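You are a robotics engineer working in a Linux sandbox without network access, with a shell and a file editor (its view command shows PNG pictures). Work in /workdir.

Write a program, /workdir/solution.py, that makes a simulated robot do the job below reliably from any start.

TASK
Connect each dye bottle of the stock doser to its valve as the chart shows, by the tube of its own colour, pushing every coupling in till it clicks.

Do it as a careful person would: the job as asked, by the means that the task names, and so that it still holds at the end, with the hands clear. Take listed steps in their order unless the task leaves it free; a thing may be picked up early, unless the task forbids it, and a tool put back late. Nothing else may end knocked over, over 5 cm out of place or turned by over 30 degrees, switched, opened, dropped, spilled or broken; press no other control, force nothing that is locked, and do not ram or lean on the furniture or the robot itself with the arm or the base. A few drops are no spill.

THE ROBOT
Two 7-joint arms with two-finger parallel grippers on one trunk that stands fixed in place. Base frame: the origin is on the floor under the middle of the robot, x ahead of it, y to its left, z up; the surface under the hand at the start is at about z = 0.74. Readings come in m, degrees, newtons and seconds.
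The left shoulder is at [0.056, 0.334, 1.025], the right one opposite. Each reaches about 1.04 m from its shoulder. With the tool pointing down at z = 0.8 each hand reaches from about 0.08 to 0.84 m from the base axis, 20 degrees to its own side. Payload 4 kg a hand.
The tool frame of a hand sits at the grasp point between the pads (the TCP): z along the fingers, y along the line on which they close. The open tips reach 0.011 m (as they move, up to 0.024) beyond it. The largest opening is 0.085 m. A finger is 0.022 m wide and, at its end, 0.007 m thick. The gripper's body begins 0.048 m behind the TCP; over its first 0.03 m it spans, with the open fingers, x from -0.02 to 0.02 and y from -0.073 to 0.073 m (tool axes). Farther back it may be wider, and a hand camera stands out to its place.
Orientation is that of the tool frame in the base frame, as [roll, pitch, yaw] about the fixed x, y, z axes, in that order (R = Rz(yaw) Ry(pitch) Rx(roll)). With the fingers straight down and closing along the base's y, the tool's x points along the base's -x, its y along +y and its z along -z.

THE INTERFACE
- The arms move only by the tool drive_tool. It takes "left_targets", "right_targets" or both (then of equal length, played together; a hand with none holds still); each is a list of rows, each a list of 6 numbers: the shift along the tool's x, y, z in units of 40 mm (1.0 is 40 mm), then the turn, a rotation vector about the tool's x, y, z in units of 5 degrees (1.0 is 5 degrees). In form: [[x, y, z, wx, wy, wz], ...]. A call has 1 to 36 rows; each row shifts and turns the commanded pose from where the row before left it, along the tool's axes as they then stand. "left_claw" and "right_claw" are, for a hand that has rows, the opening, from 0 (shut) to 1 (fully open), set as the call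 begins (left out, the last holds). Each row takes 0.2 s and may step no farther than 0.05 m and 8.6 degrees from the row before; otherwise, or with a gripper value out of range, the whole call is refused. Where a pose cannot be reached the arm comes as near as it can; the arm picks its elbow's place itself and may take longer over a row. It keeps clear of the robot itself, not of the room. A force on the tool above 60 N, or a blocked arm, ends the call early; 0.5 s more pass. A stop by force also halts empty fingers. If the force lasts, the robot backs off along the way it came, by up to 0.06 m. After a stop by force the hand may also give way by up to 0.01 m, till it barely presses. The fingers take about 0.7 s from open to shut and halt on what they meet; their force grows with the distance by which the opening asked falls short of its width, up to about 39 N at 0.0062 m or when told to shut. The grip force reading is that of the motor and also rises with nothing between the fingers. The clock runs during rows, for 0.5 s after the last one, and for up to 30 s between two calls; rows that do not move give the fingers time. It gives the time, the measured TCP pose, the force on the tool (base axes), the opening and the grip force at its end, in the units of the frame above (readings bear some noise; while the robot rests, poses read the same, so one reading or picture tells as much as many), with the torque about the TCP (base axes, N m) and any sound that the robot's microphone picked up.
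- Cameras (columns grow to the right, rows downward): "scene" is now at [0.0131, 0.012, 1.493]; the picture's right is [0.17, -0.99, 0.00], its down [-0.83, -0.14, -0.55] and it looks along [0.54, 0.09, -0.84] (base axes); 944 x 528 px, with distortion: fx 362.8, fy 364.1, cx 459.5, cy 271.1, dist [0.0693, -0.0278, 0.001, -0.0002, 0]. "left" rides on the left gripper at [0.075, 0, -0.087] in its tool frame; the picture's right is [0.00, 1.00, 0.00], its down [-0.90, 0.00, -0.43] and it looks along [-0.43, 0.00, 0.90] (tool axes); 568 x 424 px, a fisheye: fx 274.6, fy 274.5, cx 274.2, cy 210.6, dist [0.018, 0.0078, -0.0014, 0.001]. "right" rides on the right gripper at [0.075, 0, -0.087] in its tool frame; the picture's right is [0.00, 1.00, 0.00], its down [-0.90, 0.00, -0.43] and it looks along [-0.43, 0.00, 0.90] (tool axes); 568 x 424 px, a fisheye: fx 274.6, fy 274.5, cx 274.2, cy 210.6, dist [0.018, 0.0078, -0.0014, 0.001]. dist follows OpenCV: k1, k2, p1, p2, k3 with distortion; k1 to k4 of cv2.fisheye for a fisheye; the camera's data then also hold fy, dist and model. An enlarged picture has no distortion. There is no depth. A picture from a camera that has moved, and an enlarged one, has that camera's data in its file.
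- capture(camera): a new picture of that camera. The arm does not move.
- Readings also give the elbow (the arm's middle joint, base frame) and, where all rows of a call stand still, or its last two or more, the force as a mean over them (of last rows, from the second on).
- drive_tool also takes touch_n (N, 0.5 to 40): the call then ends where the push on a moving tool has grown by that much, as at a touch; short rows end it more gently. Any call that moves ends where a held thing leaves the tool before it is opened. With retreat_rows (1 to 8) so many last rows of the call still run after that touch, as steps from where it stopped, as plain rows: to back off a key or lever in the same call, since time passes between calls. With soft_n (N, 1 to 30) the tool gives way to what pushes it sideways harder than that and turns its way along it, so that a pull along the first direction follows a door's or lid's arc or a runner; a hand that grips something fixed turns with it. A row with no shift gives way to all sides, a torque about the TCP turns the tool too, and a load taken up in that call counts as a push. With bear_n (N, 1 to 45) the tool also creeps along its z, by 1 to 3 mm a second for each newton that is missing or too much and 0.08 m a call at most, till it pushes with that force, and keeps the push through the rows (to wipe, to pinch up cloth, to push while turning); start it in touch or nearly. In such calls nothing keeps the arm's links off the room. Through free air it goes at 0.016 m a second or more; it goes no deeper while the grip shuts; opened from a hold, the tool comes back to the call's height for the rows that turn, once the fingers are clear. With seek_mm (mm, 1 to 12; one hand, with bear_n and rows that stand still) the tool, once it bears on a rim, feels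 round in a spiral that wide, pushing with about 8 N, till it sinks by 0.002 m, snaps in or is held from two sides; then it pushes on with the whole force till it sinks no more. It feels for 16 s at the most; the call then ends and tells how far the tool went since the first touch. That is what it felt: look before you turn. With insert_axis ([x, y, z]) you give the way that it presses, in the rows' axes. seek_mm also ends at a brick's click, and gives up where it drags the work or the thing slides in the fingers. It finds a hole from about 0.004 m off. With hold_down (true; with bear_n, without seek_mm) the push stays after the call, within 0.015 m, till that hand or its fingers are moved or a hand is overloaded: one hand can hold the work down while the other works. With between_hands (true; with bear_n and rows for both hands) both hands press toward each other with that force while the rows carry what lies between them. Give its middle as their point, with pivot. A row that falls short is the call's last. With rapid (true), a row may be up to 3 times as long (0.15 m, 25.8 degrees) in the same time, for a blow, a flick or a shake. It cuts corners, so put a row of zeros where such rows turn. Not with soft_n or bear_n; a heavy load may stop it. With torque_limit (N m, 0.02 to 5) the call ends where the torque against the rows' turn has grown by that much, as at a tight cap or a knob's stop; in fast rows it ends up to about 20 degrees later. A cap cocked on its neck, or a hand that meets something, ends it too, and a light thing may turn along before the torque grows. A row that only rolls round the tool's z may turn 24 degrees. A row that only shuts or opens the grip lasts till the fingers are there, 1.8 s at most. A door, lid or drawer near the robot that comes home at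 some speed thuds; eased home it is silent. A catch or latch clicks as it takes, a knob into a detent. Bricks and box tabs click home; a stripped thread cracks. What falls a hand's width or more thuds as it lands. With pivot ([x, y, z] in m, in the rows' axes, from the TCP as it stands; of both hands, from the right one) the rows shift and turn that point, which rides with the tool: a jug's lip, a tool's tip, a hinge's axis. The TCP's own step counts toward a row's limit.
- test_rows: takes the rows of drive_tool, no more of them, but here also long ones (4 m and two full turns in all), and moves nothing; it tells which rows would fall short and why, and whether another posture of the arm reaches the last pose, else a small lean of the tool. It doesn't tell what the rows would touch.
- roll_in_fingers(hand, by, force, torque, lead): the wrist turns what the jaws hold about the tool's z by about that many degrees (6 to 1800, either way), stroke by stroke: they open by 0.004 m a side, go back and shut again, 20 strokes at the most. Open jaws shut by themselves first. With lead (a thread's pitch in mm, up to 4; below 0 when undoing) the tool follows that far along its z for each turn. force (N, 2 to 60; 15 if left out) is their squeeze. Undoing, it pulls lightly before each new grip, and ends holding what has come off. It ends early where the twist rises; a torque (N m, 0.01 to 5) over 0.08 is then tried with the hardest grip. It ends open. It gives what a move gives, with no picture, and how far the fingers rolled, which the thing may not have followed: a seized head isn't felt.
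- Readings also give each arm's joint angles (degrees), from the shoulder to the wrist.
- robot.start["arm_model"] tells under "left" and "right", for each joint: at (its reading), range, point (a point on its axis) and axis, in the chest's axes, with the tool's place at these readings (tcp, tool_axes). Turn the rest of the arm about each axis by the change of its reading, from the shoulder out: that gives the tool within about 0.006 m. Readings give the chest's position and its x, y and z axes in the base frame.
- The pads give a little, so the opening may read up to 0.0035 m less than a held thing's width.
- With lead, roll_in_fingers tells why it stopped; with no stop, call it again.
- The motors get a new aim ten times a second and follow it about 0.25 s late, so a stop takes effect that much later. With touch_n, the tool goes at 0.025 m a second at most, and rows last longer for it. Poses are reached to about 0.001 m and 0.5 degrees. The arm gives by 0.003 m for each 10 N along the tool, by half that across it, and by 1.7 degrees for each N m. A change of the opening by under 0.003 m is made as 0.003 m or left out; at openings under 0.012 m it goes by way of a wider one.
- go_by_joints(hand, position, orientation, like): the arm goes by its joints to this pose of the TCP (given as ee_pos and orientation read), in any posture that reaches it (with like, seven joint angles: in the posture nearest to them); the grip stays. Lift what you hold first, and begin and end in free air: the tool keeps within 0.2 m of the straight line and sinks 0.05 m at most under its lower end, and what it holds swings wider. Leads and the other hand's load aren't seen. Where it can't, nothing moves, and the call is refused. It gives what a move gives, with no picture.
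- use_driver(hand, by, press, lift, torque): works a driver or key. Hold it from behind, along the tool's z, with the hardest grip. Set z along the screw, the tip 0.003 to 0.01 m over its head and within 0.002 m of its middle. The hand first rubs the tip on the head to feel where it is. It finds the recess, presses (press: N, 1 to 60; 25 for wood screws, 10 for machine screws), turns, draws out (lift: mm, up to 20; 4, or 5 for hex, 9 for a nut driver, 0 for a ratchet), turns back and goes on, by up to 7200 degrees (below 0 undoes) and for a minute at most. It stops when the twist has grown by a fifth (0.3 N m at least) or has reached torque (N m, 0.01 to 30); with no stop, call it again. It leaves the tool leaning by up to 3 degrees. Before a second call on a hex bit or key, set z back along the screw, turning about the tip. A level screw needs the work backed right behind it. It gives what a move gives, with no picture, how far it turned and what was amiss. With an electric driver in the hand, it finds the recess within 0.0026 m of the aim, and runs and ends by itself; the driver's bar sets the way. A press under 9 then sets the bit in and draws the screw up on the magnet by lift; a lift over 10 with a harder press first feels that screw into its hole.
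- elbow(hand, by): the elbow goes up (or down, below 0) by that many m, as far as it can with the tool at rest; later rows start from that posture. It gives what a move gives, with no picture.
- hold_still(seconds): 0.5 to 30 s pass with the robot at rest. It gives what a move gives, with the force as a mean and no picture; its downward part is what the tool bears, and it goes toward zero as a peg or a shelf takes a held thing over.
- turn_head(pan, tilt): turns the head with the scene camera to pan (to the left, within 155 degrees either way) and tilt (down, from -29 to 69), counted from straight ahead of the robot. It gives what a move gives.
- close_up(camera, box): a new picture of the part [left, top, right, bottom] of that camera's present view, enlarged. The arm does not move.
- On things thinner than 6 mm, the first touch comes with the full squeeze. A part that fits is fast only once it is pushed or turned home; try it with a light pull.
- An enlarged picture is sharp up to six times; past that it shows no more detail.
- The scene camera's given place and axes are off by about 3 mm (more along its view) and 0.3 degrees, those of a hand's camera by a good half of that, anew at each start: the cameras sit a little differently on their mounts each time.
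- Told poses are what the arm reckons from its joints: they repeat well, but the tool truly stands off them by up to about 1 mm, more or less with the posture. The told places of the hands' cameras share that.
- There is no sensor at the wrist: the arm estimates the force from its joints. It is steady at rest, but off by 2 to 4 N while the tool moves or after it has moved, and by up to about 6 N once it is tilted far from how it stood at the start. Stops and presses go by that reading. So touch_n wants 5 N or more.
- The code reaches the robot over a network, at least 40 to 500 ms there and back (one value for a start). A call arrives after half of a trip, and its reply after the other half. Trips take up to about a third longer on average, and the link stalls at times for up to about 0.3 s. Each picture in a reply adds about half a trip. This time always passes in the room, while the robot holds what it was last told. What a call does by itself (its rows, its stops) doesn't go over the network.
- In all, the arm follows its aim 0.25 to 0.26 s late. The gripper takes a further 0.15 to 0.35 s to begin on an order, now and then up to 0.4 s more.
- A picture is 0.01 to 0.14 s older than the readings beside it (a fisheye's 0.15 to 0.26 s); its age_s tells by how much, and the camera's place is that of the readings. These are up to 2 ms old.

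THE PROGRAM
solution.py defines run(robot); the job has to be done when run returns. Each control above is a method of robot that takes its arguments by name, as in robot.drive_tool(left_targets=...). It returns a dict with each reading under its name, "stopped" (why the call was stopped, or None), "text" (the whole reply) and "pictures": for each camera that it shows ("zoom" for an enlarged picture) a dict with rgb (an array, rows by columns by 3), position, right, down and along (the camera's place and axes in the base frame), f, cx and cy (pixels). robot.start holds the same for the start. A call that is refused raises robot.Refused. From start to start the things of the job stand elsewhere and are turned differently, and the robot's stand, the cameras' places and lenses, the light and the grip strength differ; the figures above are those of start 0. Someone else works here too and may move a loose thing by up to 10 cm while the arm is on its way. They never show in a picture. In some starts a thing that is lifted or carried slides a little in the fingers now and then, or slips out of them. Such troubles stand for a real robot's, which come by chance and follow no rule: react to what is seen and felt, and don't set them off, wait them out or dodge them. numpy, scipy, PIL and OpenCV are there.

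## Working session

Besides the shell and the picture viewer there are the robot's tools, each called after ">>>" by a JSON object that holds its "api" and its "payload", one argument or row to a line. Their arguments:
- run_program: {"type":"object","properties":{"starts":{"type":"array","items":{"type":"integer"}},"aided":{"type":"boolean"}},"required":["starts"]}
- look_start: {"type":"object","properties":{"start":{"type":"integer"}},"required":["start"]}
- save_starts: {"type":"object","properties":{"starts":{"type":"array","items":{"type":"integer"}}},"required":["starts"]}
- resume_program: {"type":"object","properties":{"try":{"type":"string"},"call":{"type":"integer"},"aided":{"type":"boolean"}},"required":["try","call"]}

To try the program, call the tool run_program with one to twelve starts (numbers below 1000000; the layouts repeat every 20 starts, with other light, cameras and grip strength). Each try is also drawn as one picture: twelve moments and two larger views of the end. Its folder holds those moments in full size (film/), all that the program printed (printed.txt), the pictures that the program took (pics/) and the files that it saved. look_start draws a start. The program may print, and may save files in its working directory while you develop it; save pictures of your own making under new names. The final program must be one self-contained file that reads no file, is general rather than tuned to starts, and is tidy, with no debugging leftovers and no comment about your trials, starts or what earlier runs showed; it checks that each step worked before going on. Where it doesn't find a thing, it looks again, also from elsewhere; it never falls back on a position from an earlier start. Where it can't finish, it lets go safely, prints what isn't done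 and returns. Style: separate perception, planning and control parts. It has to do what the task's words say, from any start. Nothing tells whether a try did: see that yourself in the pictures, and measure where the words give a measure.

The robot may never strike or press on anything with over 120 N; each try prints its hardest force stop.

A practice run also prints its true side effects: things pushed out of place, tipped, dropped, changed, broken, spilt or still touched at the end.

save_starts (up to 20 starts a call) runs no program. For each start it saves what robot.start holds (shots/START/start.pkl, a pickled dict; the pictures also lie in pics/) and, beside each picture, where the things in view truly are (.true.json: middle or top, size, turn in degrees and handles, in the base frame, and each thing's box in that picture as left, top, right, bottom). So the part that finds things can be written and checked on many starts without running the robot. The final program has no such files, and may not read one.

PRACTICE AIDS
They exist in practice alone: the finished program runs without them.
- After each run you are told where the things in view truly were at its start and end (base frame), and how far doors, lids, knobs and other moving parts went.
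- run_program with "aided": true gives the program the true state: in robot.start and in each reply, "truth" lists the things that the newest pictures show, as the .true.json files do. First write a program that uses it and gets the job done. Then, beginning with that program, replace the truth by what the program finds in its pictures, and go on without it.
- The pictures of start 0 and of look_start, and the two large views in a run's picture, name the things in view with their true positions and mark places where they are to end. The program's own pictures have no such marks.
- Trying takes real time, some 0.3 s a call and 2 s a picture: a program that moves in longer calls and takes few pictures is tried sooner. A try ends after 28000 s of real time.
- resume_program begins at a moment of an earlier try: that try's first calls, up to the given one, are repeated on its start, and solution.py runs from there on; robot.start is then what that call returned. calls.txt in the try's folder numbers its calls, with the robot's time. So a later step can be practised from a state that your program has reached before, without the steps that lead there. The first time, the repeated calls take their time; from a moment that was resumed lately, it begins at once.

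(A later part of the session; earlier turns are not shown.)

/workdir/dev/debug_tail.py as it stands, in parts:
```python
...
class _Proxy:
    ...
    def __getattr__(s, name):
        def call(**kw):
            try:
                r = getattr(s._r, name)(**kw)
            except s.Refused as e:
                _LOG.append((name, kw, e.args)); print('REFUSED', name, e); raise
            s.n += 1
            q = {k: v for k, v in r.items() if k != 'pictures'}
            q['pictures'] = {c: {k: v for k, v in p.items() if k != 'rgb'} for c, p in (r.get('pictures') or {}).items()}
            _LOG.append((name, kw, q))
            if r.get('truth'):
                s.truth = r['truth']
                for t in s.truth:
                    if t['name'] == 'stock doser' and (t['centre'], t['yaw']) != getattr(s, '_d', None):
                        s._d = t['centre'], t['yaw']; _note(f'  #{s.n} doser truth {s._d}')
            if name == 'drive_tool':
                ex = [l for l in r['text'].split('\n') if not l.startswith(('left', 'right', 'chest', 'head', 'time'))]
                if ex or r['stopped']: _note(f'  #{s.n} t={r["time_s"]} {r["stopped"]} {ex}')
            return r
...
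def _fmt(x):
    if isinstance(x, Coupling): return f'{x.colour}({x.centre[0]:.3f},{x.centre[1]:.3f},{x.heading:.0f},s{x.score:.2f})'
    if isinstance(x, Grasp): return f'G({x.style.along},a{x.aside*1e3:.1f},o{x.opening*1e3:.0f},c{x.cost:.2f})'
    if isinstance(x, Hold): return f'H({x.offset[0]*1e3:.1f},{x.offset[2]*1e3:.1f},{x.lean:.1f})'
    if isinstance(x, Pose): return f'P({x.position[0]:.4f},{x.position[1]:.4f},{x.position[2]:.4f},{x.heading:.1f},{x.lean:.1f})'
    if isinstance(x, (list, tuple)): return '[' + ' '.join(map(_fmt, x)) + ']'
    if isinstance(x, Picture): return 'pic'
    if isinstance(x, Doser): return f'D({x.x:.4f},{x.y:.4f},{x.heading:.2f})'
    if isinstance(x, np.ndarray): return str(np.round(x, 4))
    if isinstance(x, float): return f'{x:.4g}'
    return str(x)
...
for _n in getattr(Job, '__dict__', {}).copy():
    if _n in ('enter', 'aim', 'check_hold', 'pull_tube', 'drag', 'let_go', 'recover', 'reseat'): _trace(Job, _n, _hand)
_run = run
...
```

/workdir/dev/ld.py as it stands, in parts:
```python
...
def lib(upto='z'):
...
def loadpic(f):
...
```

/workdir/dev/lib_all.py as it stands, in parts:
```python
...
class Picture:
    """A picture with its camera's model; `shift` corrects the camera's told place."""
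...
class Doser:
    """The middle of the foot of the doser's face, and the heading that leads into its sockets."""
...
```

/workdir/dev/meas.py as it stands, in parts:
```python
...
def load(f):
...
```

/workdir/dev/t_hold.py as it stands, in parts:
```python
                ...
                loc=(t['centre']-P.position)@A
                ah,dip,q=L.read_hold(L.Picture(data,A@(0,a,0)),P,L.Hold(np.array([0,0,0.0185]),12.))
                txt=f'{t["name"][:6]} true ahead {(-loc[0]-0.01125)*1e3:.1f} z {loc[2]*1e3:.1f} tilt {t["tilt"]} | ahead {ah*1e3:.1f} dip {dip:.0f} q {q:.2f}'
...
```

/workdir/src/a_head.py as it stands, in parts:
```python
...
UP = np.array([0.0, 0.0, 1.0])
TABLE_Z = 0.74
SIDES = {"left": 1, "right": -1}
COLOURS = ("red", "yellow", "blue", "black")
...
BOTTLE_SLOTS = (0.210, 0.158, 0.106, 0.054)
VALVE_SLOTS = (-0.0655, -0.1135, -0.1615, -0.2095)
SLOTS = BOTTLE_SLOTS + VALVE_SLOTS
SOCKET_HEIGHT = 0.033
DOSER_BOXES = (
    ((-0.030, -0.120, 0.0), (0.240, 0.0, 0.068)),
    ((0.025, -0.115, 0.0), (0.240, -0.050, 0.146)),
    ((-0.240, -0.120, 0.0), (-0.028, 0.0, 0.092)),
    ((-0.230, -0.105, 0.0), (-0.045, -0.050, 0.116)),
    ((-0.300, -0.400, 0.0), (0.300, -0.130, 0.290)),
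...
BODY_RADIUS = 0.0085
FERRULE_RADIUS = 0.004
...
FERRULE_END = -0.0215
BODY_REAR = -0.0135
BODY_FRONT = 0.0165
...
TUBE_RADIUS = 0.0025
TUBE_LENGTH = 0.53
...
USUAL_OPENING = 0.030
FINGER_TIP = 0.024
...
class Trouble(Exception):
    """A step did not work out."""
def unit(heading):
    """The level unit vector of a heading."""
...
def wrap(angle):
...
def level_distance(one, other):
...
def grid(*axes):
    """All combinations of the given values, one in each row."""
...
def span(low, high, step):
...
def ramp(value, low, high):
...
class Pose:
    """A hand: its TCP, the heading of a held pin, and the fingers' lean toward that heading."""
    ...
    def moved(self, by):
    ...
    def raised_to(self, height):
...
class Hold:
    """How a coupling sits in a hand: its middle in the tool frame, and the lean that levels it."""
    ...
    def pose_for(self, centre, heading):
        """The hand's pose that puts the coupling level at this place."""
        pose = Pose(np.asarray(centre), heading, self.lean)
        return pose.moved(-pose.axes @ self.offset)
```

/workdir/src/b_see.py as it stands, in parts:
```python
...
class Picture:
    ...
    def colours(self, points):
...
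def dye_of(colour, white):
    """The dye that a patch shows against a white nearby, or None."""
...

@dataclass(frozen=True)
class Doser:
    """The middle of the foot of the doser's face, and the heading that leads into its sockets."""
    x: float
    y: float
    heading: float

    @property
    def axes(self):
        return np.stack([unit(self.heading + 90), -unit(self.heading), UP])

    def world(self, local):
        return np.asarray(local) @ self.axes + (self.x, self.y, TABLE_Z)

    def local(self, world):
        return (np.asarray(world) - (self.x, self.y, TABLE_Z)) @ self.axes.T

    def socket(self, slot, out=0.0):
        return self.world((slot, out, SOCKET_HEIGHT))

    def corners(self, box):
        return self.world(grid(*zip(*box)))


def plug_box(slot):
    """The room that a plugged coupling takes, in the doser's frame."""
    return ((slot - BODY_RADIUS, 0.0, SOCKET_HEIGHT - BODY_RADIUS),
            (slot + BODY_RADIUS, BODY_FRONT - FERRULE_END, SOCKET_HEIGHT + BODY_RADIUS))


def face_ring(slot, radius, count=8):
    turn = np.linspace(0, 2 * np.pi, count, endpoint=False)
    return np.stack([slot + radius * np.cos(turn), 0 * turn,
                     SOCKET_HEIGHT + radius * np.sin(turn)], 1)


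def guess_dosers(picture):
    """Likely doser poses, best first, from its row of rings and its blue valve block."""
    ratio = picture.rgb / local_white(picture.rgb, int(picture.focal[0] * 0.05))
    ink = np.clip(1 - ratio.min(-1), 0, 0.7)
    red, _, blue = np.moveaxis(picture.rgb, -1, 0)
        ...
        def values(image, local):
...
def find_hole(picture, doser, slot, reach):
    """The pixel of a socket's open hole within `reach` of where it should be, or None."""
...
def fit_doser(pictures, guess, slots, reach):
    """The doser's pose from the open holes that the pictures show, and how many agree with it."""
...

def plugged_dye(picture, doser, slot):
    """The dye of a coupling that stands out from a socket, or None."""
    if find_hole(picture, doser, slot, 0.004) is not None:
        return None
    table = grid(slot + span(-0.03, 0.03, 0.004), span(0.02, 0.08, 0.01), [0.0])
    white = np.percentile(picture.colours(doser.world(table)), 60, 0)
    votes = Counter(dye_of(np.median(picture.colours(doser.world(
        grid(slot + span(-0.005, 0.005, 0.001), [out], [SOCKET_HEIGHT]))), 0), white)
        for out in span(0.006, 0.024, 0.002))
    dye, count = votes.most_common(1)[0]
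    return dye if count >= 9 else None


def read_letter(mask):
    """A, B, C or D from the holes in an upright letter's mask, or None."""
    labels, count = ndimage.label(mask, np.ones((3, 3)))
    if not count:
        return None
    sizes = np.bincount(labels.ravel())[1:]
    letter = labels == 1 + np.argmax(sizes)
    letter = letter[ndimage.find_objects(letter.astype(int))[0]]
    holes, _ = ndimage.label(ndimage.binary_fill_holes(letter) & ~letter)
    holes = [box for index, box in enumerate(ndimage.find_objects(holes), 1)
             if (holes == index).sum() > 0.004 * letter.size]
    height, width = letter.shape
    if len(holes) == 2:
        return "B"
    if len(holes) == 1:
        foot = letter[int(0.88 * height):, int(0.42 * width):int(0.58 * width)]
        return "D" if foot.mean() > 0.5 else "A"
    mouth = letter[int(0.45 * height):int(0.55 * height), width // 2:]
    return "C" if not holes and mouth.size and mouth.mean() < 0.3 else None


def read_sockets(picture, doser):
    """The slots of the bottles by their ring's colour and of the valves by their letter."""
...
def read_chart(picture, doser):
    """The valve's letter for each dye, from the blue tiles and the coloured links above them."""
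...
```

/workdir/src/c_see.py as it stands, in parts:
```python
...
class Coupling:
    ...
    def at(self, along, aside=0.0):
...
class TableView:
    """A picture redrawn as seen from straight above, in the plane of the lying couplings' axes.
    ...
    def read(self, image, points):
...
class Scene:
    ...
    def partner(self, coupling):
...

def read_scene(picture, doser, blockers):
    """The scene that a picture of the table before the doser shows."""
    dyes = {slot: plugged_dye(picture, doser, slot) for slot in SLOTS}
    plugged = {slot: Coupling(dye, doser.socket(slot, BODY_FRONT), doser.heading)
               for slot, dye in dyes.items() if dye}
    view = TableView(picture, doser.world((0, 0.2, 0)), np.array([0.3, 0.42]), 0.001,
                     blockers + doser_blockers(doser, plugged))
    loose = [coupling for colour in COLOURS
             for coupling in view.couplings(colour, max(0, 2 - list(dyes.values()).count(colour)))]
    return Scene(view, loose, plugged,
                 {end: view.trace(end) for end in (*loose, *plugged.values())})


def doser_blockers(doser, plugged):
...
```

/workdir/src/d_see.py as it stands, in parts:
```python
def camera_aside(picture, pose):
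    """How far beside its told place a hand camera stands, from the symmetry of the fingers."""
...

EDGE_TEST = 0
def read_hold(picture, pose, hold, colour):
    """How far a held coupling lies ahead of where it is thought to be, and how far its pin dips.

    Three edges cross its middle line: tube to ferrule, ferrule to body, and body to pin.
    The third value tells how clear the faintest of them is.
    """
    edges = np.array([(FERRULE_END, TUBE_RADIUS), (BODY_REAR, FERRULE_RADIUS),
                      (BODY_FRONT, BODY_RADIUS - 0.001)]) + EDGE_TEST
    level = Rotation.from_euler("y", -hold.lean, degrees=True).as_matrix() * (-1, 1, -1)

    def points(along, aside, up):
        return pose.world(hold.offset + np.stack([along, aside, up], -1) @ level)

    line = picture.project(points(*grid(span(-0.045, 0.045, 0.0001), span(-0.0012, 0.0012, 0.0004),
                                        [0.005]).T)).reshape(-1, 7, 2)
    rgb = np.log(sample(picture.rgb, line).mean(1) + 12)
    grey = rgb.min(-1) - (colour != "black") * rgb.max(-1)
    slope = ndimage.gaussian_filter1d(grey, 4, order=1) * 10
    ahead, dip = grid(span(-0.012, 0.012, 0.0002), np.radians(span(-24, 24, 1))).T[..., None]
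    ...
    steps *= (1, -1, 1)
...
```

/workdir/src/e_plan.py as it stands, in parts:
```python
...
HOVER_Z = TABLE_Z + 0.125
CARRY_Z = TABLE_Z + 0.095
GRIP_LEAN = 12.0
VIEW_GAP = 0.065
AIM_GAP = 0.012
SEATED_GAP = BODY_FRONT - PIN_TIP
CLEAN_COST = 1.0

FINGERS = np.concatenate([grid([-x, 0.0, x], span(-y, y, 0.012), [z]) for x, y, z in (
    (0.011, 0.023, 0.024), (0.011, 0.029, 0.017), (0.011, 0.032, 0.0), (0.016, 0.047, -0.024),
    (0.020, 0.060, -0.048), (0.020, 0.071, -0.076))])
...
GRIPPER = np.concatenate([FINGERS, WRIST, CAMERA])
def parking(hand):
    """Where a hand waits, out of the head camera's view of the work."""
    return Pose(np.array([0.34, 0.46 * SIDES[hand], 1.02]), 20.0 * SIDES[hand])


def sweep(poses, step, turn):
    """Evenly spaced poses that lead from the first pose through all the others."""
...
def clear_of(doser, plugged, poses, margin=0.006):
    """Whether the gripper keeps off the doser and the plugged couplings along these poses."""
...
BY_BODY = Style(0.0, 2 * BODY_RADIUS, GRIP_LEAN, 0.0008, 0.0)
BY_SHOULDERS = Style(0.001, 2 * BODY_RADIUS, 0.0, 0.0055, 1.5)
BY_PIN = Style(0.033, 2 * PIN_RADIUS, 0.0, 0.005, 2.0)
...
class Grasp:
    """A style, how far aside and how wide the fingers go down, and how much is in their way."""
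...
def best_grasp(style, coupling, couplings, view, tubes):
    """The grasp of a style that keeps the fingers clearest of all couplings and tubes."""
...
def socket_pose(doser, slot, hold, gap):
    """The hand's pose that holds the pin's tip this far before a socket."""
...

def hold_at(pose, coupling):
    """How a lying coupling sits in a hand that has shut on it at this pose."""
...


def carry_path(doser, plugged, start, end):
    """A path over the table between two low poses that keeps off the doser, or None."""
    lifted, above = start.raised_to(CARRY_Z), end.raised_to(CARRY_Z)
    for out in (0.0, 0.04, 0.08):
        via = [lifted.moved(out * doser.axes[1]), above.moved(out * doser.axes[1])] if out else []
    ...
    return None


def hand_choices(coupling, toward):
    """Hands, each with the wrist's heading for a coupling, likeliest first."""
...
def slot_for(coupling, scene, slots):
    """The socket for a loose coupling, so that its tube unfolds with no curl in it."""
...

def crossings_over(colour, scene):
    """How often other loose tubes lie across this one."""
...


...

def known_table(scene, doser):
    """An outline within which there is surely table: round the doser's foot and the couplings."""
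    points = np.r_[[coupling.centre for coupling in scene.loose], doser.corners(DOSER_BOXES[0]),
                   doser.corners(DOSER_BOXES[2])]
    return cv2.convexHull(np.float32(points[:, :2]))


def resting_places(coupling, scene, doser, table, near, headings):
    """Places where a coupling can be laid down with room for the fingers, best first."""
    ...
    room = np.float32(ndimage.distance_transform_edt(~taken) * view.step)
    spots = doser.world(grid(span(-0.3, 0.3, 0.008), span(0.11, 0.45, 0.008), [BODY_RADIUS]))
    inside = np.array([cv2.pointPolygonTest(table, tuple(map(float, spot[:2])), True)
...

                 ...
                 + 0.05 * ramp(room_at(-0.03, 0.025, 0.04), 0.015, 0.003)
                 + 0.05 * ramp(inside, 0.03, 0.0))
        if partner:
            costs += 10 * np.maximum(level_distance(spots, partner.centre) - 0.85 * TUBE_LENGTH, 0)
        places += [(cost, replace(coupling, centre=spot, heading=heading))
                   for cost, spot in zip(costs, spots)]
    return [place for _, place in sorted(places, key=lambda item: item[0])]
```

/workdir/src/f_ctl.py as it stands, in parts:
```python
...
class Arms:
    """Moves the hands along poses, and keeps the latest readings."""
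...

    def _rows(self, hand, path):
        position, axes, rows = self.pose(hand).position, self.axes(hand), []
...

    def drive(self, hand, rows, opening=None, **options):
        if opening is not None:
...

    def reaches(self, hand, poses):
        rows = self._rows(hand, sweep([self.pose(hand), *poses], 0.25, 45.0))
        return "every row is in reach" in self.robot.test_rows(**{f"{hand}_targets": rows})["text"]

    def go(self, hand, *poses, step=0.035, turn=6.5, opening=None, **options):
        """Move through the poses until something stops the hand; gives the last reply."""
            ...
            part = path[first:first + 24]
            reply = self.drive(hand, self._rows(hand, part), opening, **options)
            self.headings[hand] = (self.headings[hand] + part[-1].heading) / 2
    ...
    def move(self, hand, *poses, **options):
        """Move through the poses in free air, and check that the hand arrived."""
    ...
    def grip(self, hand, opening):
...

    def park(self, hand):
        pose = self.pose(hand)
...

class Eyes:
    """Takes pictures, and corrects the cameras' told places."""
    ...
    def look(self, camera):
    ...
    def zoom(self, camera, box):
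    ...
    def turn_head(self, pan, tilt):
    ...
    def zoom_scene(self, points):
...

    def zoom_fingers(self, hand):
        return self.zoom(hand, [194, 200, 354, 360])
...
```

```bash
cd /workdir && python - <<'E'
import pickle,numpy as np,glob
for s in (0,3,5,6,7,8):
    st,log=pickle.load(open(f'runs/012_start{s}/log.pkl','rb'))
    print('start',s)
    for h in ('left','right'):
        seen=[]
        for n,kw,r in log:
            if n=='drive_tool' and f'{h}_targets' in kw and abs(r[h+'_ee_pos'][2]-1.02)<0.01: seen.append([int(x) for x in r[h+'_joint angles']])
        print(' ',h,*seen[:4])
for s in range(20):
    st=pickle.load(open(f'shots/{s}/start.pkl','rb'))
    print(s,st['left_ee_pos'],int(st['left_joint angles'][6]),st['right_ee_pos'],int(st['right_joint angles'][6]),end=' | ' if s%2==0 else '\n')
E
```

```text
start 0
  left [-85, 44, -108, 108, 41, 88, 130] [-85, 43, -107, 107, 41, 88, 131] [-85, 43, -107, 108, 41, 88, 131]
  right [-86, 8, -67, 107, 8, 69, 175] [-91, 13, -77, 108, 13, 69, 170] [-91, 13, -78, 107, 14, 70, 167] [-86, 8, -67, 108, 8, 68, 175]
start 3
  left [-86, 8, -68, 108, 8, 68, 175] [-91, 9, -73, 108, 9, 68, 174] [-89, 11, -74, 107, 12, 69, 171]
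  right [-86, 9, -68, 107, 8, 69, 175] [-86, 8, -68, 108, 8, 68, 175] [-87, 9, -68, 108, 8, 68, 175] [-87, 9, -70, 107, 10, 69, 173]
start 5
  left [56, 10, 93, 111, -10, 70, -158] [55, 14, 97, 111, -14, 71, -152]
  right [74, -10, 91, 111, 10, 69, 173] [72, -10, 89, 111, 11, 69, 173] [-87, 9, -69, 108, 8, 68, 175] [-83, 9, -65, 107, 8, 68, 175]
start 6
  left [-86, 9, -68, 108, 8, 68, 175] [-91, 11, -75, 108, 11, 69, 172]
  right [-92, 31, -97, 107, 31, 78, 145] [-91, 30, -96, 107, 30, 78, 146] [-90, 36, -102, 108, 36, 81, 139] [-89, 37, -102, 108, 36, 82, 138]
start 7
  left [-86, 9, -68, 107, 8, 69, 175] [-95, 20, -89, 108, 21, 72, 159] [-86, 9, -68, 108, 8, 68, 175] [-87, 9, -70, 108, 10, 69, 173]
  right [-86, 8, -67, 107, 8, 69, 175] [-91, 12, -76, 107, 13, 70, 170] [-91, 13, -78, 107, 14, 70, 168] [-95, 21, -90, 108, 23, 72, 157]
start 8
  left [-86, 8, -68, 107, 8, 69, 175] [-89, 10, -71, 107, 9, 69, 174]
  right [-86, 8, -67, 107, 8, 69, 175] [-94, 16, -83, 107, 16, 70, 165] [-87, 8, -68, 108, 8, 68, 175] [-93, 27, -96, 108, 28, 76, 149]
0 [0.4473, 0.3086, 1.0892] 135 [0.4451, -0.1162, 1.0818] 141 | 1 [0.5288, 0.3911, 1.0195] -149 [0.3731, -0.0462, 1.0243] 135
2 [0.3714, 0.0557, 1.1264] 130 [0.5027, -0.3753, 1.0369] -155 | 3 [0.4966, 0.2206, 1.0579] 152 [0.4339, -0.1527, 1.0773] 142
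4 [0.4944, 0.226, 1.0624] 157 [0.4404, -0.1308, 1.0875] 142 | 5 [0.4711, 0.4139, 1.1026] -145 [0.3744, -0.0375, 1.1005] 137
6 [0.4339, 0.1529, 1.093] 135 [0.4597, -0.2898, 1.0681] 141 | 7 [0.4392, 0.136, 1.0619] 141 [0.4164, -0.1946, 1.1217] 147
8 [0.4066, 0.2152, 1.0867] 155 [0.4427, -0.1244, 1.0909] 142 | 9 [0.4254, 0.1746, 1.0908] 150 [0.459, -0.2901, 1.063] 148
10 [0.4496, 0.0969, 1.12] 142 [0.4449, -0.3115, 1.0933] 145 | 11 [0.4206, 0.344, 1.0759] 144 [0.4552, -0.064, 1.1004] 140
12 [0.4648, 0.2812, 1.0173] 159 [0.4356, -0.1469, 1.1206] 145 | 13 [0.4488, 0.1008, 1.0476] 139 [0.4646, -0.2819, 1.0265] 141
14 [0.4329, 0.1544, 1.1119] 148 [0.4149, -0.1981, 1.1201] 148 | 15 [0.5103, 0.1866, 1.0509] 144 [0.464, -0.2834, 1.0671] 141
16 [0.4404, 0.132, 1.083] 143 [0.396, -0.2334, 1.1106] 134 | 17 [0.4132, 0.2012, 1.0944] 154 [0.411, -0.2064, 1.0817] 138
18 [0.4468, 0.1078, 1.0407] 137 [0.4115, -0.2052, 1.0774] 138 | 19 [0.5042, 0.2024, 1.0412] 139 [0.4376, -0.1414, 1.0477] 141
```

```bash
cd /workdir && python - <<'E'
p='src/d_see.py'
s=open(p).read()
s=s.replace('EDGE_TEST = 0\n','')
s=s.replace('''    edges = np.array([(FERRULE_END, TUBE_RADIUS), (BODY_REAR, FERRULE_RADIUS),
                      (BODY_FRONT, BODY_RADIUS - 0.001)]) + EDGE_TEST''','''    edges = np.array([(-0.022, TUBE_RADIUS), (-0.014, FERRULE_RADIUS), (0.0132, 0.0075)])''')
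open(p,'w').write(s)

p='src/b_see.py'
s=open(p).read()
a=s.index('def plugged_dye'); b=s.index('def read_letter')
s=s[:a]+'''def plugged_dye(picture, doser, slot, known):
    """The dye of a coupling that stands out from a socket, or None; `known` is what was put in."""
    if find_hole(picture, doser, slot, 0.004) is not None:
        return None
    table = grid(slot + span(-0.03, 0.03, 0.004), span(0.02, 0.08, 0.01), [0.0])
    white = np.percentile(picture.colours(doser.world(table)), 60, 0)
    votes = Counter(dye_of(np.median(picture.colours(doser.world(
        grid(slot + span(-0.006, 0.006, 0.001), [out], [SOCKET_HEIGHT]))), 0), white)
        for out in span(0.006, 0.036, 0.002))
    return known or next((dye for dye in COLOURS if votes[dye] >= 9), None)


'''+s[b:]
open(p,'w').write(s)

p='src/c_see.py'
s=open(p).read()
s=s.replace('''def read_scene(picture, doser, blockers):
    """The scene that a picture of the table before the doser shows."""
    dyes = {slot: plugged_dye(picture, doser, slot) for slot in SLOTS}''','''def read_scene(picture, doser, known, blockers):
    """The scene that a picture of the table shows; `known` has the dyes put into the sockets."""
    dyes = {slot: plugged_dye(picture, doser, slot, known.get(slot)) for slot in SLOTS}''')
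s=s.replace("view = TableView(picture, doser.world((0, 0.2, 0)), np.array([0.3, 0.42]), 0.001,","view = TableView(picture, doser.world((-0.04, 0.2, 0)), np.array([0.32, 0.47]), 0.001,")
open(p,'w').write(s)

p='src/a_head.py'
s=open(p).read()
s=s.replace('''        return pose.moved(-pose.axes @ self.offset)
''','''        return pose.moved(-pose.axes @ self.offset)

    def corrected(self, ahead, dip):
        """The hold of a coupling that lies farther ahead and is tipped on an edge of its body."""
        rise = BODY_FRONT * abs(np.sin(np.radians(dip)))
        shift = np.array([ahead, 0.0, rise]) @ Pose(np.zeros(3), 0.0, self.lean).axes
        return Hold(self.offset + shift, self.lean + dip)
''')
open(p,'w').write(s)

p='src/e_plan.py'
s=open(p).read()
s=s.replace('''CARRY_Z = TABLE_Z + 0.095
GRIP_LEAN = 12.0
VIEW_GAP = 0.065
AIM_GAP = 0.012
''','''CARRY_Z = TABLE_Z + 0.095
DRAG_Z = TABLE_Z + 0.05
GRIP_LEAN = 12.0
VIEW_GAP = 0.028
AIM_GAP = 0.010
ENTERED_GAP = -0.008
''')
s=s.replace('''CLEAN_COST = 1.0
''','''CLEAN_COST = 1.0
SIDING = VALVE_SLOTS[-1] - 0.09
PARKED_JOINTS = [-62.0, 30.0, -70.0, 98.0, 28.0, 76.0, 125.0]
''')
s=s.replace("Pose(np.array([0.34, 0.46 * SIDES[hand], 1.02]), 20.0 * SIDES[hand])","Pose(np.array([0.40, 0.48 * SIDES[hand], 1.02]), 45.0 * SIDES[hand])")
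s=s.replace('''    lifted, above = start.raised_to(CARRY_Z), end.raised_to(CARRY_Z)
''','''    height = CARRY_Z if plugged or abs(end.heading - start.heading) > 45 else DRAG_Z
    lifted, above = start.raised_to(height), end.raised_to(height)
''')
a=s.index('def crossings_over'); b=s.index('def known_table')
s=s[:a]+'''@dataclass(frozen=True)
class Step:
    """Something to do with a coupling: "plug" it into a slot, "push" it on, or "draw" it aside."""
    kind: str
    coupling: Coupling
    slot: float

    @property
    def key(self):
        return self.kind, self.coupling.colour, self.slot


def tube_order(scene, doser):
    """The colours with loose ends: a begun tube, those on the left, then those on the right.

    A connected tube arches over the table, so on each side those nearest the doser go first.
    """
    def rank(colour):
        left, out, _ = np.mean([doser.local(end.centre) for end in scene.loose
                                if end.colour == colour], 0)
        return all(end.colour != colour for end in scene.plugged.values()), left < 0, out

    return sorted({end.colour for end in scene.loose}, key=rank)


def outer_end(ends, scene, doser):
    """Of a tube's loose ends, the one that lies away from the nearest other tube's."""
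    others = [end for end in scene.loose if end not in ends] or ends
    nearest = min(others, key=lambda other: level_distance(other.centre, ends[0].centre))
    return max(ends, key=lambda end: abs((end.centre - nearest.centre) @ doser.axes[1]))


def next_steps(scene, doser, links, clicked, tries):
    """What can be done next, best first; a step that was tried before falls behind.

    Tubes that wait their turn with their ends before the sockets are first drawn aside, so that
    no connected tube comes to lie on those ends.
    """
    steps = [(-20, Step("push", coupling, slot)) for slot, coupling in scene.plugged.items()
             if slot not in clicked and slot in links[coupling.colour]]
    for turn, colour in enumerate(tube_order(scene, doser)):
        ends = sorted((end for end in scene.loose if end.colour == colour),
                      key=lambda end: doser.local(end.centre)[1])
        steps += [(4 * turn + index, Step("plug", end, slot_for(end, scene, links[colour])))
                  for index, end in enumerate(ends)]
        in_way = [end for end in ends if doser.local(end.centre)[0] > SIDING + 0.07
                  and abs(wrap(end.heading - doser.heading + 90)) < 60]
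        if turn and len(ends) == 2 and in_way:
            steps.append((turn - 10, Step("draw", outer_end(in_way, scene, doser), None)))
    costs = [cost + (6 if step.kind != "plug" else 1.5) * tries[step.key] for cost, step in steps]
    return [steps[index][1] for index in np.argsort(costs)]


def siding_for(coupling, scene, doser):
    """Where a coupling is drawn to: along the table past the last valve, and off its partner."""
    way = unit(-90.0)
    place = coupling.centre + way * (SIDING - doser.local(coupling.centre)[0]) / (way @ doser.axes[0])
    apart = coupling.centre[0] - scene.partner(coupling).centre[0]
    return place + (np.sign(apart) * np.clip(0.065 - abs(apart), 0.0, 0.03), 0.0, 0.0)


'''+s[b:]
s=s.replace('''    """An outline within which there is surely table: round the doser's foot and the couplings."""
    points = np.r_[[coupling.centre for coupling in scene.loose], doser.corners(DOSER_BOXES[0]),
                   doser.corners(DOSER_BOXES[2])]
    return cv2.convexHull(np.float32(points[:, :2]))''','''    """An outline round the doser's foot and the couplings, drawn out along the table's length."""
    points = np.r_[[coupling.centre for coupling in scene.loose], doser.corners(DOSER_BOXES[0]),
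                   doser.corners(DOSER_BOXES[2])]
    beyond = np.c_[points[:, 0], np.full(len(points), doser.y + SIDING - 0.12)]
    return cv2.convexHull(np.float32(np.r_[points[:, :2], beyond]))''')
s=s.replace("spots = doser.world(grid(span(-0.3, 0.3, 0.008), span(0.11, 0.45, 0.008), [BODY_RADIUS]))","spots = doser.world(grid(span(-0.4, 0.3, 0.008), span(0.06, 0.45, 0.008), [BODY_RADIUS]))")
s=s.replace('''                 + 0.05 * ramp(inside, 0.03, 0.0))
        if partner:
            costs += 10 * np.maximum(level_distance(spots, partner.centre) - 0.85 * TUBE_LENGTH, 0)
''','''                 + 0.05 * ramp(inside, 0.03, 0.0))
        if partner:
            apart = level_distance(spots, partner.centre)
            costs += 0.1 * ramp(apart, 0.07, 0.03) + 10 * np.maximum(apart - 0.85 * TUBE_LENGTH, 0)
''')
open(p,'w').write(s)

p='src/f_ctl.py'
s=open(p).read()
a=s.index('    def _rows'); b=s.index('    def drive')
s=s[:a]+'''    def holds(self, hand):
        return self.reading[f"{hand}_grip_force"] > 8 and self.width(hand) > 0.002

    def force(self, hand):
        return np.array(self.reading[f"{hand}_contact_force"], float)

    def _rows(self, hand, path, most_turn=8.0):
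        position, axes, rows = self.pose(hand).position, self.axes(hand), []
        for pose in path:
            turn = Rotation.from_matrix(axes.T @ pose.axes).as_rotvec(degrees=True)
            parts = int(np.linalg.norm(turn) / most_turn) + 1
            rows.append(np.r_[(pose.position - position) @ axes / 0.04, turn / parts / 5].tolist())
            rows += [[0.0, 0.0, 0.0, *rows[-1][3:]]] * (parts - 1)
            position, axes = pose.position, pose.axes
        return rows

'''+s[b:]
s=s.replace("rows = self._rows(hand, sweep([self.pose(hand), *poses], 0.25, 45.0))","rows = self._rows(hand, sweep([self.pose(hand), *poses], 0.25, 45.0), 180.0)")
s=s.replace("reply = self.drive(hand, self._rows(hand, part), opening, **options)","reply = self.drive(hand, self._rows(hand, part)[:36], opening, **options)")
a=s.index('    def park'); b=s.index('class Eyes')
s=s[:a]+'''    def nudge(self, hand, shift):
        """Shift the commanded pose by one short row."""
        return self.drive(hand, [np.r_[shift @ self.axes(hand) / 0.04, 0, 0, 0].tolist()])

    def feel_for_hole(self, hand, way):
        self.drive(hand, [[0.0] * 6], bear_n=10, seek_mm=6,
                   insert_axis=(way @ self.axes(hand)).tolist())

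    def settle(self, hand):
        """Bring a hand that is high in free air to its waiting place, with the elbow out."""
        goal = parking(hand)
        orientation = Rotation.from_matrix(goal.axes).as_euler("xyz", degrees=True)
        self.reading = self.robot.go_by_joints(hand=hand, position=goal.position.tolist(),
                                               orientation=orientation.tolist(), like=PARKED_JOINTS)
        self.headings[hand] = goal.heading

    def park(self, hand):
        pose, goal = self.pose(hand), parking(hand)
        self.go(hand, pose.raised_to(max(pose.position[2], HOVER_Z + 0.06)), goal)
        if self.pose(hand).position[2] < HOVER_Z + 0.05:
            raise Trouble(f"the {hand} hand cannot be raised")
        if (np.abs(np.subtract(self.reading[f"{hand}_joint angles"], PARKED_JOINTS)).max() > 60
                or level_distance(self.pose(hand).position, goal.position) > 0.02):
            self.settle(hand)


'''+s[b:]
a=s.index('    def zoom_fingers')
s=s[:a]+'''    def zoom_fingers(self, hand, box=(194, 200, 354, 360)):
        """A picture along the fingers, by which the hand's camera is also centred anew."""
        picture, pose = self.zoom(hand, list(box)), self.arms.pose(hand)
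        aside = camera_aside(picture, pose)
        self.offsets[hand][1] += aside
        picture.position += aside * pose.axes[:, 1]
        return picture


'''
open(p,'w').write(s)
E
cat > src/g_job.py <<'E'
class Job:
    """Plugs in one coupling after another, and looks the table over before each."""
    ROUNDS = 24
    SNAG_FORCE = 14
    PUSH_FORCE = 38

    def __init__(self, robot):
        self.arms = Arms(robot)
        self.eyes = Eyes(robot, self.arms)
        self.doser = self.table = self.scene = self.held = None
        self.links, self.clicked, self.tries = {}, {}, Counter()

    def run(self):
        for hand in SIDES:
            self.arms.settle(hand)
        self.find_doser()
        self.measure_doser()
        self.survey()
        for _ in range(self.ROUNDS):
            if not self.missing() or not self.work():
                return
            self.survey()

    def missing(self):
        """What is still to be plugged in."""
        if not self.links:
            return ["all tubes"]
        return [f"the {colour} tube at its {end}" for colour, slots in self.links.items()
                for end, slot in zip(("bottle", "valve"), slots) if slot not in self.clicked]

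    # Looking

    def find_doser(self):
        """Find the doser with the head camera, and read which sockets belong together."""
        for pan, tilt in ((-4, 54), (-25, 48), (20, 48), (0, 38), (-50, 50), (45, 50)):
            self.eyes.turn_head(pan, tilt)
            for guess in guess_dosers(self.eyes.overview)[:3]:
                picture = self.eyes.zoom_scene(guess.world(
                    [(left, *rest) for left in (-0.27, 0.27) for rest in ((0, 0), (-0.26, 0.26))]))
                doser, count = fit_doser([picture], guess, SLOTS, 0.012)
                if count < 4:
                    continue
                slots, chart = read_sockets(picture, doser), read_chart(picture, doser)
                links = {colour: (slots.get(colour), slots.get(chart.get(colour)))
                         for colour in COLOURS}
                if {slot for pair in links.values() for slot in pair} == set(SLOTS):
                    self.doser, self.links = doser, links
                    return
        raise Trouble("the doser and its chart were not found")

    def measure_doser(self):
        """Look at the sockets from close by, and line the head camera up with the hands."""
        pictures = []
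        for hand, slots in (("left", BOTTLE_SLOTS), ("right", VALVE_SLOTS)):
            middle, heading = np.mean(slots), self.doser.heading
            self.arms.move(hand, Pose(self.doser.world((middle, 0.13, 0.16)), heading),
                           opening=USUAL_OPENING)
            pictures.append(self.eyes.zoom_fingers(hand, (164, 170, 384, 330)))
            self.arms.park(hand)
        doser, count = fit_doser(pictures, self.doser, SLOTS, 0.016)
        if count >= 2:
            self.eyes.offsets["scene"] += (doser.x - self.doser.x, doser.y - self.doser.y, 0)
            self.doser = doser

    def survey(self):
        picture = self.eyes.zoom_scene(self.doser.world(
            [(0.33, 0, 0.06), (-0.42, 0, 0.06), (0.33, 0.38, 0), (-0.42, 0.34, 0)]))
        hands = [self.arms.pose(hand).world(GRIPPER) for hand in SIDES]
        self.scene = read_scene(picture, self.doser, self.clicked, hands)
        self.clicked = {slot: colour for slot, colour in self.clicked.items()
                        if slot in self.scene.plugged}
        if self.table is None:
            self.table = known_table(self.scene, self.doser)

    def look_down(self, hand, coupling):
        """The coupling under a hovering hand, seen from close by, and the ways to take it."""
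        pose = self.arms.pose(hand)
        view = TableView(self.eyes.look(hand), coupling.centre, 0.09, 0.0005,
                         [pose.world(FINGERS)] + doser_blockers(self.doser, self.scene.plugged))
        couplings = [found for colour in COLOURS for found in view.couplings(colour, 2)]
        same = [found for found in couplings if found.colour == coupling.colour
                and level_distance(found.centre, coupling.centre) < 0.014
                and abs(wrap(found.heading - coupling.heading)) < 25]
        if not same:
            raise Trouble(f"the {coupling.colour} coupling is not where it was seen")
        found = min(same, key=lambda other: level_distance(other.centre, coupling.centre))
        tubes = view.tubes(couplings)
        return found, [best_grasp(style, found, couplings, view, tubes)
                       for style in (BY_BODY, BY_SHOULDERS, BY_PIN)]

    # Deciding

    def work(self):
        """Do the best step that a hand can get at; False if there is none."""
        for step in next_steps(self.scene, self.doser, self.links, self.clicked, self.tries):
            choice = self.choose_hand(step)
            if choice is None:
                continue
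            self.tries[step.key] += 1
            try:
                self.do(step, *choice)
            except Trouble as trouble:
                print(f"Trying again: {trouble}.")
                self.let_go(choice[0])
            self.arms.park(choice[0])
            return True
        return False

    def choose_hand(self, step):
        """A hand and heading to take a coupling with, and whether it gets to the goal too."""
        doser, coupling = self.doser, step.coupling
        goal = (siding_for(coupling, self.scene, doser) if step.kind == "draw"
                else doser.socket(step.slot))
        for direct in (True, False):
            for hand, heading in hand_choices(coupling, (coupling.centre + goal) / 2):
                grasp = BY_BODY.pose(coupling, heading)
                path = [grasp.raised_to(HOVER_Z),
                        replace(grasp, heading=heading + 5 * np.sign(heading))]
                if not clear_of(doser, set(self.scene.plugged) - {step.slot}, [path[0], grasp]):
                    continue
                if direct and step.kind == "draw":
                    path.append(grasp.moved(goal - coupling.centre))
                elif direct:
                    hold = hold_at(grasp, coupling)
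                    path += [socket_pose(doser, step.slot, hold, VIEW_GAP).raised_to(CARRY_Z),
                             socket_pose(doser, step.slot, hold, SEATED_GAP - 0.025)]
                if self.arms.reaches(hand, path):
                    return hand, heading, direct
        return None

    def do(self, step, hand, heading, direct):
        """Pick a coupling up, and plug it in or lay it where that will go better."""
        seen, doser = step.coupling, self.doser
        self.arms.move(hand, BY_BODY.pose(seen, heading).raised_to(HOVER_Z), opening=USUAL_OPENING)
        if step.kind == "push":
            self.push_on(hand, seen, step.slot)
            return
        coupling, grasps = self.look_down(hand, seen)
        heading += wrap(coupling.heading - heading)
        crowded = grasps[0].cost > CLEAN_COST
        grasp = (min(grasps, key=lambda item: item.cost + item.style.penalty) if crowded
                 else grasps[0])
        hold = self.pick(hand, coupling, heading, grasp)
        self.held = seen, hold, heading
        if step.kind == "draw":
            self.lay_down(hand, siding_for(seen, self.scene, doser),
                          [(heading + wrap(-90 - heading), 0.0)])
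        elif not direct:
            side = np.sign(heading - doser.heading)
            self.lay_down(hand, (coupling.centre + doser.socket(step.slot, 0.15)) / 2,
                          [(doser.heading + side * turn, 0.0) for turn in (20, 45)])
        elif grasp.style is BY_BODY:
            self.plug_in(hand, coupling.colour, step.slot, hold)
        else:
            self.lay_down(hand, coupling.centre, [(heading, 0.0)])

    # Acting

    def pick(self, hand, coupling, heading, grasp):
        """Shut the fingers on a coupling; gives how it sits in them."""
        arms, style = self.arms, grasp.style
        pose = style.pose(coupling, heading, grasp.aside)
        arms.move(hand, pose.moved(0.035 * UP), opening=grasp.opening)
        arms.move(hand, pose.moved(0.02 * UP))
        arms.go(hand, pose, step=0.003, touch_n=7)
        if arms.pose(hand).position[2] > pose.position[2] + 0.0025:
            raise Trouble(f"the fingers landed on something beside the {coupling.colour} coupling")
        arms.grip(hand, 0.0)
        if not style.width - 0.0035 < arms.width(hand) < style.width + 0.0012:
            raise Trouble(f"the fingers did not shut cleanly on the {coupling.colour} coupling")
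        return hold_at(arms.pose(hand), coupling)

    def carry(self, hand, goal):
        path = carry_path(self.doser, self.scene.plugged, self.arms.pose(hand), goal)
        if path is None:
            raise Trouble("there is no clear way past the doser")
        width = self.arms.width(hand)
        self.arms.move(hand, *path, step=0.03, turn=5.0, touch_n=self.SNAG_FORCE)
        if self.arms.width(hand) < width - 0.003:
            raise Trouble("a coupling slipped out of the fingers")

    def lay_down(self, hand, near, headings):
        """Lay the held coupling on a free part of the table near a point, and let go."""
        arms, refused = self.arms, []
        coupling, hold, _ = self.held
        for place in resting_places(coupling, self.scene, self.doser, self.table, near, headings):
            if any(level_distance(place.centre, other) < 0.03 for other in refused):
                continue
            pose = hold.pose_for(place.centre, place.heading)
            path = carry_path(self.doser, self.scene.plugged, arms.pose(hand), pose)
            if path and arms.reaches(hand, path):
                self.carry(hand, pose.moved(0.012 * UP))
                if not arms.go(hand, pose.moved(-0.008 * UP), step=0.002, touch_n=6)["stopped"]:
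                    raise Trouble("no table was felt under the coupling")
                self.release(hand)
                return
            refused.append(place.centre)
        raise Trouble(f"there is no place to lay the {coupling.colour} coupling")

    def release(self, hand):
        self.arms.grip(hand, self.arms.width(hand) + 0.01)
        self.held = None

    def let_go(self, hand):
        """After a mishap, put down what the hand holds: where it lay, or else right below."""
        arms = self.arms
        if self.held and arms.holds(hand):
            coupling, _, heading = self.held
            try:
                self.lay_down(hand, coupling.centre, [(heading, 0.0)])
                return
            except Trouble:
                arms.go(hand, arms.pose(hand).raised_to(TABLE_Z + FINGER_TIP + 0.003),
                        step=0.003, touch_n=7)
        self.release(hand)

    def check_hold(self, hand, hold, colour):
        picture = self.eyes.zoom_fingers(hand)
        return picture, read_hold(picture, self.arms.pose(hand), hold, colour)

    def plug_in(self, hand, colour, slot, grasped):
        """Carry the held coupling to its socket, push it home and let go."""
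        arms = self.arms
        _, (ahead, dip, _) = self.check_hold(hand, grasped, colour)
        hold = grasped.corrected(0.0, dip if abs(dip) > 4 else 0.0)
        self.carry(hand, socket_pose(self.doser, slot, hold, VIEW_GAP))
        picture, (ahead_now, dip_now, _) = self.check_hold(hand, grasped, colour)
        if abs(ahead_now - ahead) > 0.002 or abs(dip_now - dip) > 4:
            raise Trouble(f"the {colour} coupling slid in the fingers")
        doser, _ = fit_doser([picture], self.doser, [slot], 0.008)
        arms.move(hand, socket_pose(doser, slot, hold, AIM_GAP), step=0.009)
        rest = arms.force(hand)
        if arms.go(hand, socket_pose(doser, slot, hold, ENTERED_GAP), step=0.002,
                   touch_n=10)["stopped"]:
            arms.feel_for_hole(hand, unit(doser.heading))
        if not self.push_home(hand, socket_pose(doser, slot, hold, 0.0), rest):
            if arms.go(hand, socket_pose(doser, slot, hold, VIEW_GAP), step=0.003,
                       touch_n=self.SNAG_FORCE)["stopped"]:
                self.release(hand)
            raise Trouble(f"the {colour} coupling did not click")
        self.clicked[slot] = colour
        self.release(hand)

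    def push_on(self, hand, coupling, slot):
        """Take hold of a coupling that stands in its socket, and see that it is home."""
        arms = self.arms
        coupling = replace(coupling, centre=coupling.at(-0.006))
        grasped = self.pick(hand, coupling, coupling.heading, Grasp(BY_BODY, 0.0, 0.027, 0.0))
        _, (ahead, _, _) = self.check_hold(hand, grasped, coupling.colour)
        mouth = socket_pose(self.doser, slot, grasped.corrected(ahead, 0.0), 0.0)
        pushed = self.push_home(hand, mouth, arms.force(hand))
        if pushed or gap_from(mouth, arms.pose(hand)) < SEATED_GAP + 0.005:
            self.clicked[slot] = coupling.colour
        self.release(hand)

    def push_home(self, hand, mouth, rest):
        """Push along the pin until the coupling clicks; tells whether it did.

        `mouth` is the hand's pose with the pin's tip at the socket, `rest` the force in free air.
        """
        arms, ahead = self.arms, unit(mouth.heading)
        for _ in range(20):
            reply = arms.nudge(hand, 0.003 * ahead)
            push, gap = (rest - arms.force(hand)) @ ahead, gap_from(mouth, arms.pose(hand))
            clicked = "snap" in reply["text"] or "click" in reply["text"]
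            if (clicked or reply["stopped"] or gap < SEATED_GAP - 0.01
                    or push > (self.PUSH_FORCE if gap < ENTERED_GAP else self.SNAG_FORCE)):
                break
        arms.nudge(hand, -0.0004 * max(push, 0.0) * ahead)
        return clicked


def run(robot):
    job = Job(robot)
    try:
        job.run()
    except (Trouble, robot.Refused) as trouble:
        print(f"Stopped: {trouble}.")
    missing = job.missing()
    print(f"Not done: {', '.join(missing)}." if missing else "All four tubes are connected.")
E
python - <<'E'
p='/workdir/src/e_plan.py'
s=open(p).read()
s=s.replace('''def hold_at(''','''def gap_from(mouth, pose):
    """How far a hand stands back from the pose that has the pin's tip at a socket's mouth."""
    return (mouth.position - pose.position) @ unit(mouth.heading)


def hold_at(''')
open(p,'w').write(s)
p='/workdir/dev/debug_tail.py'
s=open(p).read()
s=s.replace("    if isinstance(x, Picture): return 'pic'","    if isinstance(x, Picture): return 'pic'\n    if isinstance(x, Step): return f'<{x.kind} {_fmt(x.coupling)} {x.slot}>'")
s=s.replace("if _n in ('enter', 'aim', 'check_hold', 'pull_tube', 'drag', 'let_go', 'recover', 'reseat')","if _n in ('push_on', 'check_hold', 'pull_tube', 'drag', 'let_go', 'recover')")
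s=s.replace("if name == 'drive_tool':","if name in ('drive_tool', 'go_by_joints'):")
open(p,'w').write(s)
E
cat dev/build.sh; dev/build.sh; python -m pyflakes solution.py 2>/dev/null | head; cd dev; sed -i 's/L.read_hold(L.Picture(data,A@(0,a,0)),P,L.Hold(np.array(\[0,0,0.0185\]),12.))/L.read_hold(L.Picture(data,A@(0,a,0)),P,L.Hold(np.array([0,0,0.0185]),12.),t["name"].split()[0])/' t_hold.py; python t_hold.py '012_*' | grep true | awk '{print $1,$5,$(NF-12),$(NF-5),$(NF-4),$(NF-3),$(NF-2),$NF}' | paste - -
```

```text
#!/bin/bash
cd /workdir
if [ "$1" = final ]; then cat src/*.py > solution.py; else cat src/*.py dev/debug_tail.py > solution.py; fi
python -m py_compile solution.py && (python -m pyflakes solution.py 2>/dev/null | grep -v '_P' ); wc -l solution.py
1436 solution.py
031 black ahead ahead -0.2 dip 0 0.43	033 black ahead ahead 0.6 dip 0 0.41
069 black ahead ahead 0.4 dip 1 0.34	071 black ahead ahead 0.0 dip 0 0.33
048 black ahead ahead 0.0 dip 0 0.42	050 black ahead ahead 0.4 dip -1 0.28
034 blue ahead ahead 3.2 dip -3 0.44	037 blue ahead ahead 3.0 dip -3 0.60
068 blue ahead ahead 1.4 dip -1 0.61	070 blue ahead ahead 1.2 dip -1 0.61
034 blue ahead ahead -1.4 dip 1 0.55	036 blue ahead ahead -1.4 dip 1 0.58
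070 blue ahead ahead -0.6 dip 2 0.53	072 blue ahead ahead -1.0 dip 2 0.59
029 blue ahead ahead 0.4 dip -1 0.61	031 blue ahead ahead 0.4 dip -1 0.53
062 blue ahead ahead -0.4 dip 1 0.61	064 blue ahead ahead -0.4 dip -1 0.40
029 black ahead ahead -1.6 dip 0 0.23	031 black ahead ahead -1.6 dip 0 0.25
068 blue ahead ahead 0.2 dip -1 0.62	071 blue ahead ahead 0.4 dip -1 0.59
```

```bash
cd /workdir/dev && cat t_scene.py | head -20; cat > t_plan.py <<'E'
from ld import *
L=lib()
for s in (0,3,5,6,7,8):
    d=f'/workdir/runs/012_start{s}'
    st,log=pickle.load(open(d+'/log.pkl','rb'))
    T=[t for t in st['truth'] if t['name']=='stock doser'][0]
    hd=T['yaw']+90; D=L.Doser(*(np.array(T['centre'])-0.063*L.unit(hd))[:2],hd)
    f=[f for f in sorted(glob.glob(d+'/pics/*zoom*.png')) if json.load(open(f[:-4]+'.json'))['position'][2]>1.3][1]
    pic=L.Picture(loadpic(f)); D,_=L.fit_doser([pic],D,L.SLOTS,0.012)
    t=time.time(); sc=L.read_scene(pic,D,{},[])
    links=dict(red=(0.21,-0.1615),yellow=(0.158,-0.0655),blue=(0.106,-0.2095),black=(0.054,-0.1135))
    steps=L.next_steps(sc,D,links,{},L.Counter())
    print(s,pic.size,round(time.time()-t,1),[(x.kind,x.coupling.colour,x.slot,round(D.local(x.coupling.centre)[1],2)) for x in steps[:5]])
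    tab=L.known_table(sc,D)
    for x in steps[:2]:
        if x.kind=='draw':
            g=L.siding_for(x.coupling,sc,D); t=time.time()
            print('   ',x.coupling.centre.round(3),g.round(3),L.resting_places(x.coupling,sc,D,tab,g,[(-90,0)])[0].centre.round(3),round(time.time()-t,1))
E
python t_plan.py
```

```text
from ld import *; L=lib(); ims=[]
from collections import Counter
links={'red':(0.21,-0.1615),'yellow':(0.158,-0.0655),'blue':(0.106,-0.2095),'black':(0.054,-0.1135)}
for s in range(10):
    o=survey(s); t=time.time()
    g=L.guess_dosers(L.Picture(o['scene']))
    d,n=L.fit_doser([L.Picture(o['chart'])],g[0],L.SLOTS,0.012); t=time.time()
    S=L.read_scene(L.Picture(o['table']),d,[]); t1=time.time()
    R=L.rank_couplings(S,d,links,Counter()); t2=time.time()
    tubes=S.view.tubes(S.loose)
    print(s,S.plugged,[(c.colour[:3],sl,round(L.best_grasp(L.BY_BODY,c,S.loose,S.view,tubes).cost,1),L.crossings_over(c.colour,S)) for c,sl in R],round(t1-t,1),round(t2-t1,1))
    P=L.resting_places(R[0][0],S,d,L.known_table(S,d),R[0][0].centre,[(0,0)]); 
    im=S.view.rgb.copy(); im[tubes]=(0,255,0)
    ims.append(cv2.resize(np.uint8(im[::-1,::-1,::-1]),None,fx=0.75,fy=0.75,interpolation=cv2.INTER_AREA))
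print(time.time()-t2)
ims+=[ims[0]*0]*2
cv2.imwrite('../view/t.png',np.vstack([np.hstack(ims[3*i:3*i+3]) for i in range(4)]))
0 [944 523] 0.8 [('draw', 'black', None, np.float64(0.11)), ('draw', 'yellow', None, np.float64(0.23)), ('plug', 'blue', -0.2095, np.float64(0.19)), ('plug', 'blue', 0.106, np.float64(0.25)), ('plug', 'red', -0.1615, np.float64(0.29))]
    [ 0.488 -0.062  0.748] [ 0.518 -0.279  0.748] [ 0.517 -0.278  0.748] 0.8
    [ 0.368 -0.092  0.748] [ 0.351 -0.265  0.748] [ 0.35  -0.267  0.748] 0.8
3 [944 523] 0.8 [('draw', 'black', None, np.float64(0.1)), ('draw', 'yellow', None, np.float64(0.21)), ('plug', 'blue', -0.2095, np.float64(0.2)), ('plug', 'blue', 0.106, np.float64(0.22)), ('plug', 'red', -0.1615, np.float64(0.26))]
    [ 0.586 -0.058  0.748] [ 0.616 -0.338  0.748] [ 0.604 -0.336  0.748] 0.7
    [ 0.475 -0.072  0.748] [ 0.445 -0.328  0.748] [ 0.445 -0.329  0.748] 0.7
5 [944 523] 0.8 [('draw', 'black', None, np.float64(0.07)), ('draw', 'yellow', None, np.float64(0.18)), ('plug', 'blue', -0.2095, np.float64(0.12)), ('plug', 'blue', 0.106, np.float64(0.15)), ('plug', 'red', -0.1615, np.float64(0.22))]
    [ 0.426 -0.036  0.748] [ 0.456 -0.221  0.748] [ 0.431 -0.218  0.748] 0.7
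    [ 0.321 -0.044  0.748] [ 0.291 -0.217  0.748] [ 0.288 -0.22   0.748] 0.7
6 [944 523] 0.7 [('draw', 'black', None, np.float64(0.1)), ('draw', 'yellow', None, np.float64(0.25)), ('plug', 'blue', -0.2095, np.float64(0.16)), ('plug', 'blue', 0.106, np.float64(0.19)), ('plug', 'red', -0.1615, np.float64(0.24))]
    [ 0.497 -0.173  0.748] [ 0.527 -0.398  0.748] [ 0.525 -0.394  0.748] 0.7
    [ 0.348 -0.188  0.748] [ 0.322 -0.396  0.748] [ 0.333 -0.399  0.748] 0.7
7 [944 523] 0.7 [('draw', 'black', None, np.float64(0.08)), ('draw', 'yellow', None, np.float64(0.19)), ('plug', 'blue', -0.2095, np.float64(0.15)), ('plug', 'blue', 0.106, np.float64(0.19)), ('plug', 'red', -0.1615, np.float64(0.27))]
    [ 0.431 -0.2    0.748] [ 0.461 -0.408  0.748] [ 0.427 -0.404  0.748] 0.7
    [ 0.32  -0.209  0.748] [ 0.29  -0.396  0.748] [ 0.292 -0.396  0.748] 0.7
8 [944 523] 0.7 [('draw', 'black', None, np.float64(0.12)), ('draw', 'yellow', None, np.float64(0.26)), ('plug', 'blue', -0.2095, np.float64(0.08)), ('plug', 'blue', 0.106, np.float64(0.11)), ('plug', 'black', 0.054, np.float64(0.12))]
    [ 0.474 -0.097  0.748] [ 0.504 -0.412  0.748] [ 0.506 -0.408  0.748] 0.7
    [ 0.335 -0.1    0.748] [ 0.305 -0.449  0.748] [ 0.35  -0.441  0.748] 0.7
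```

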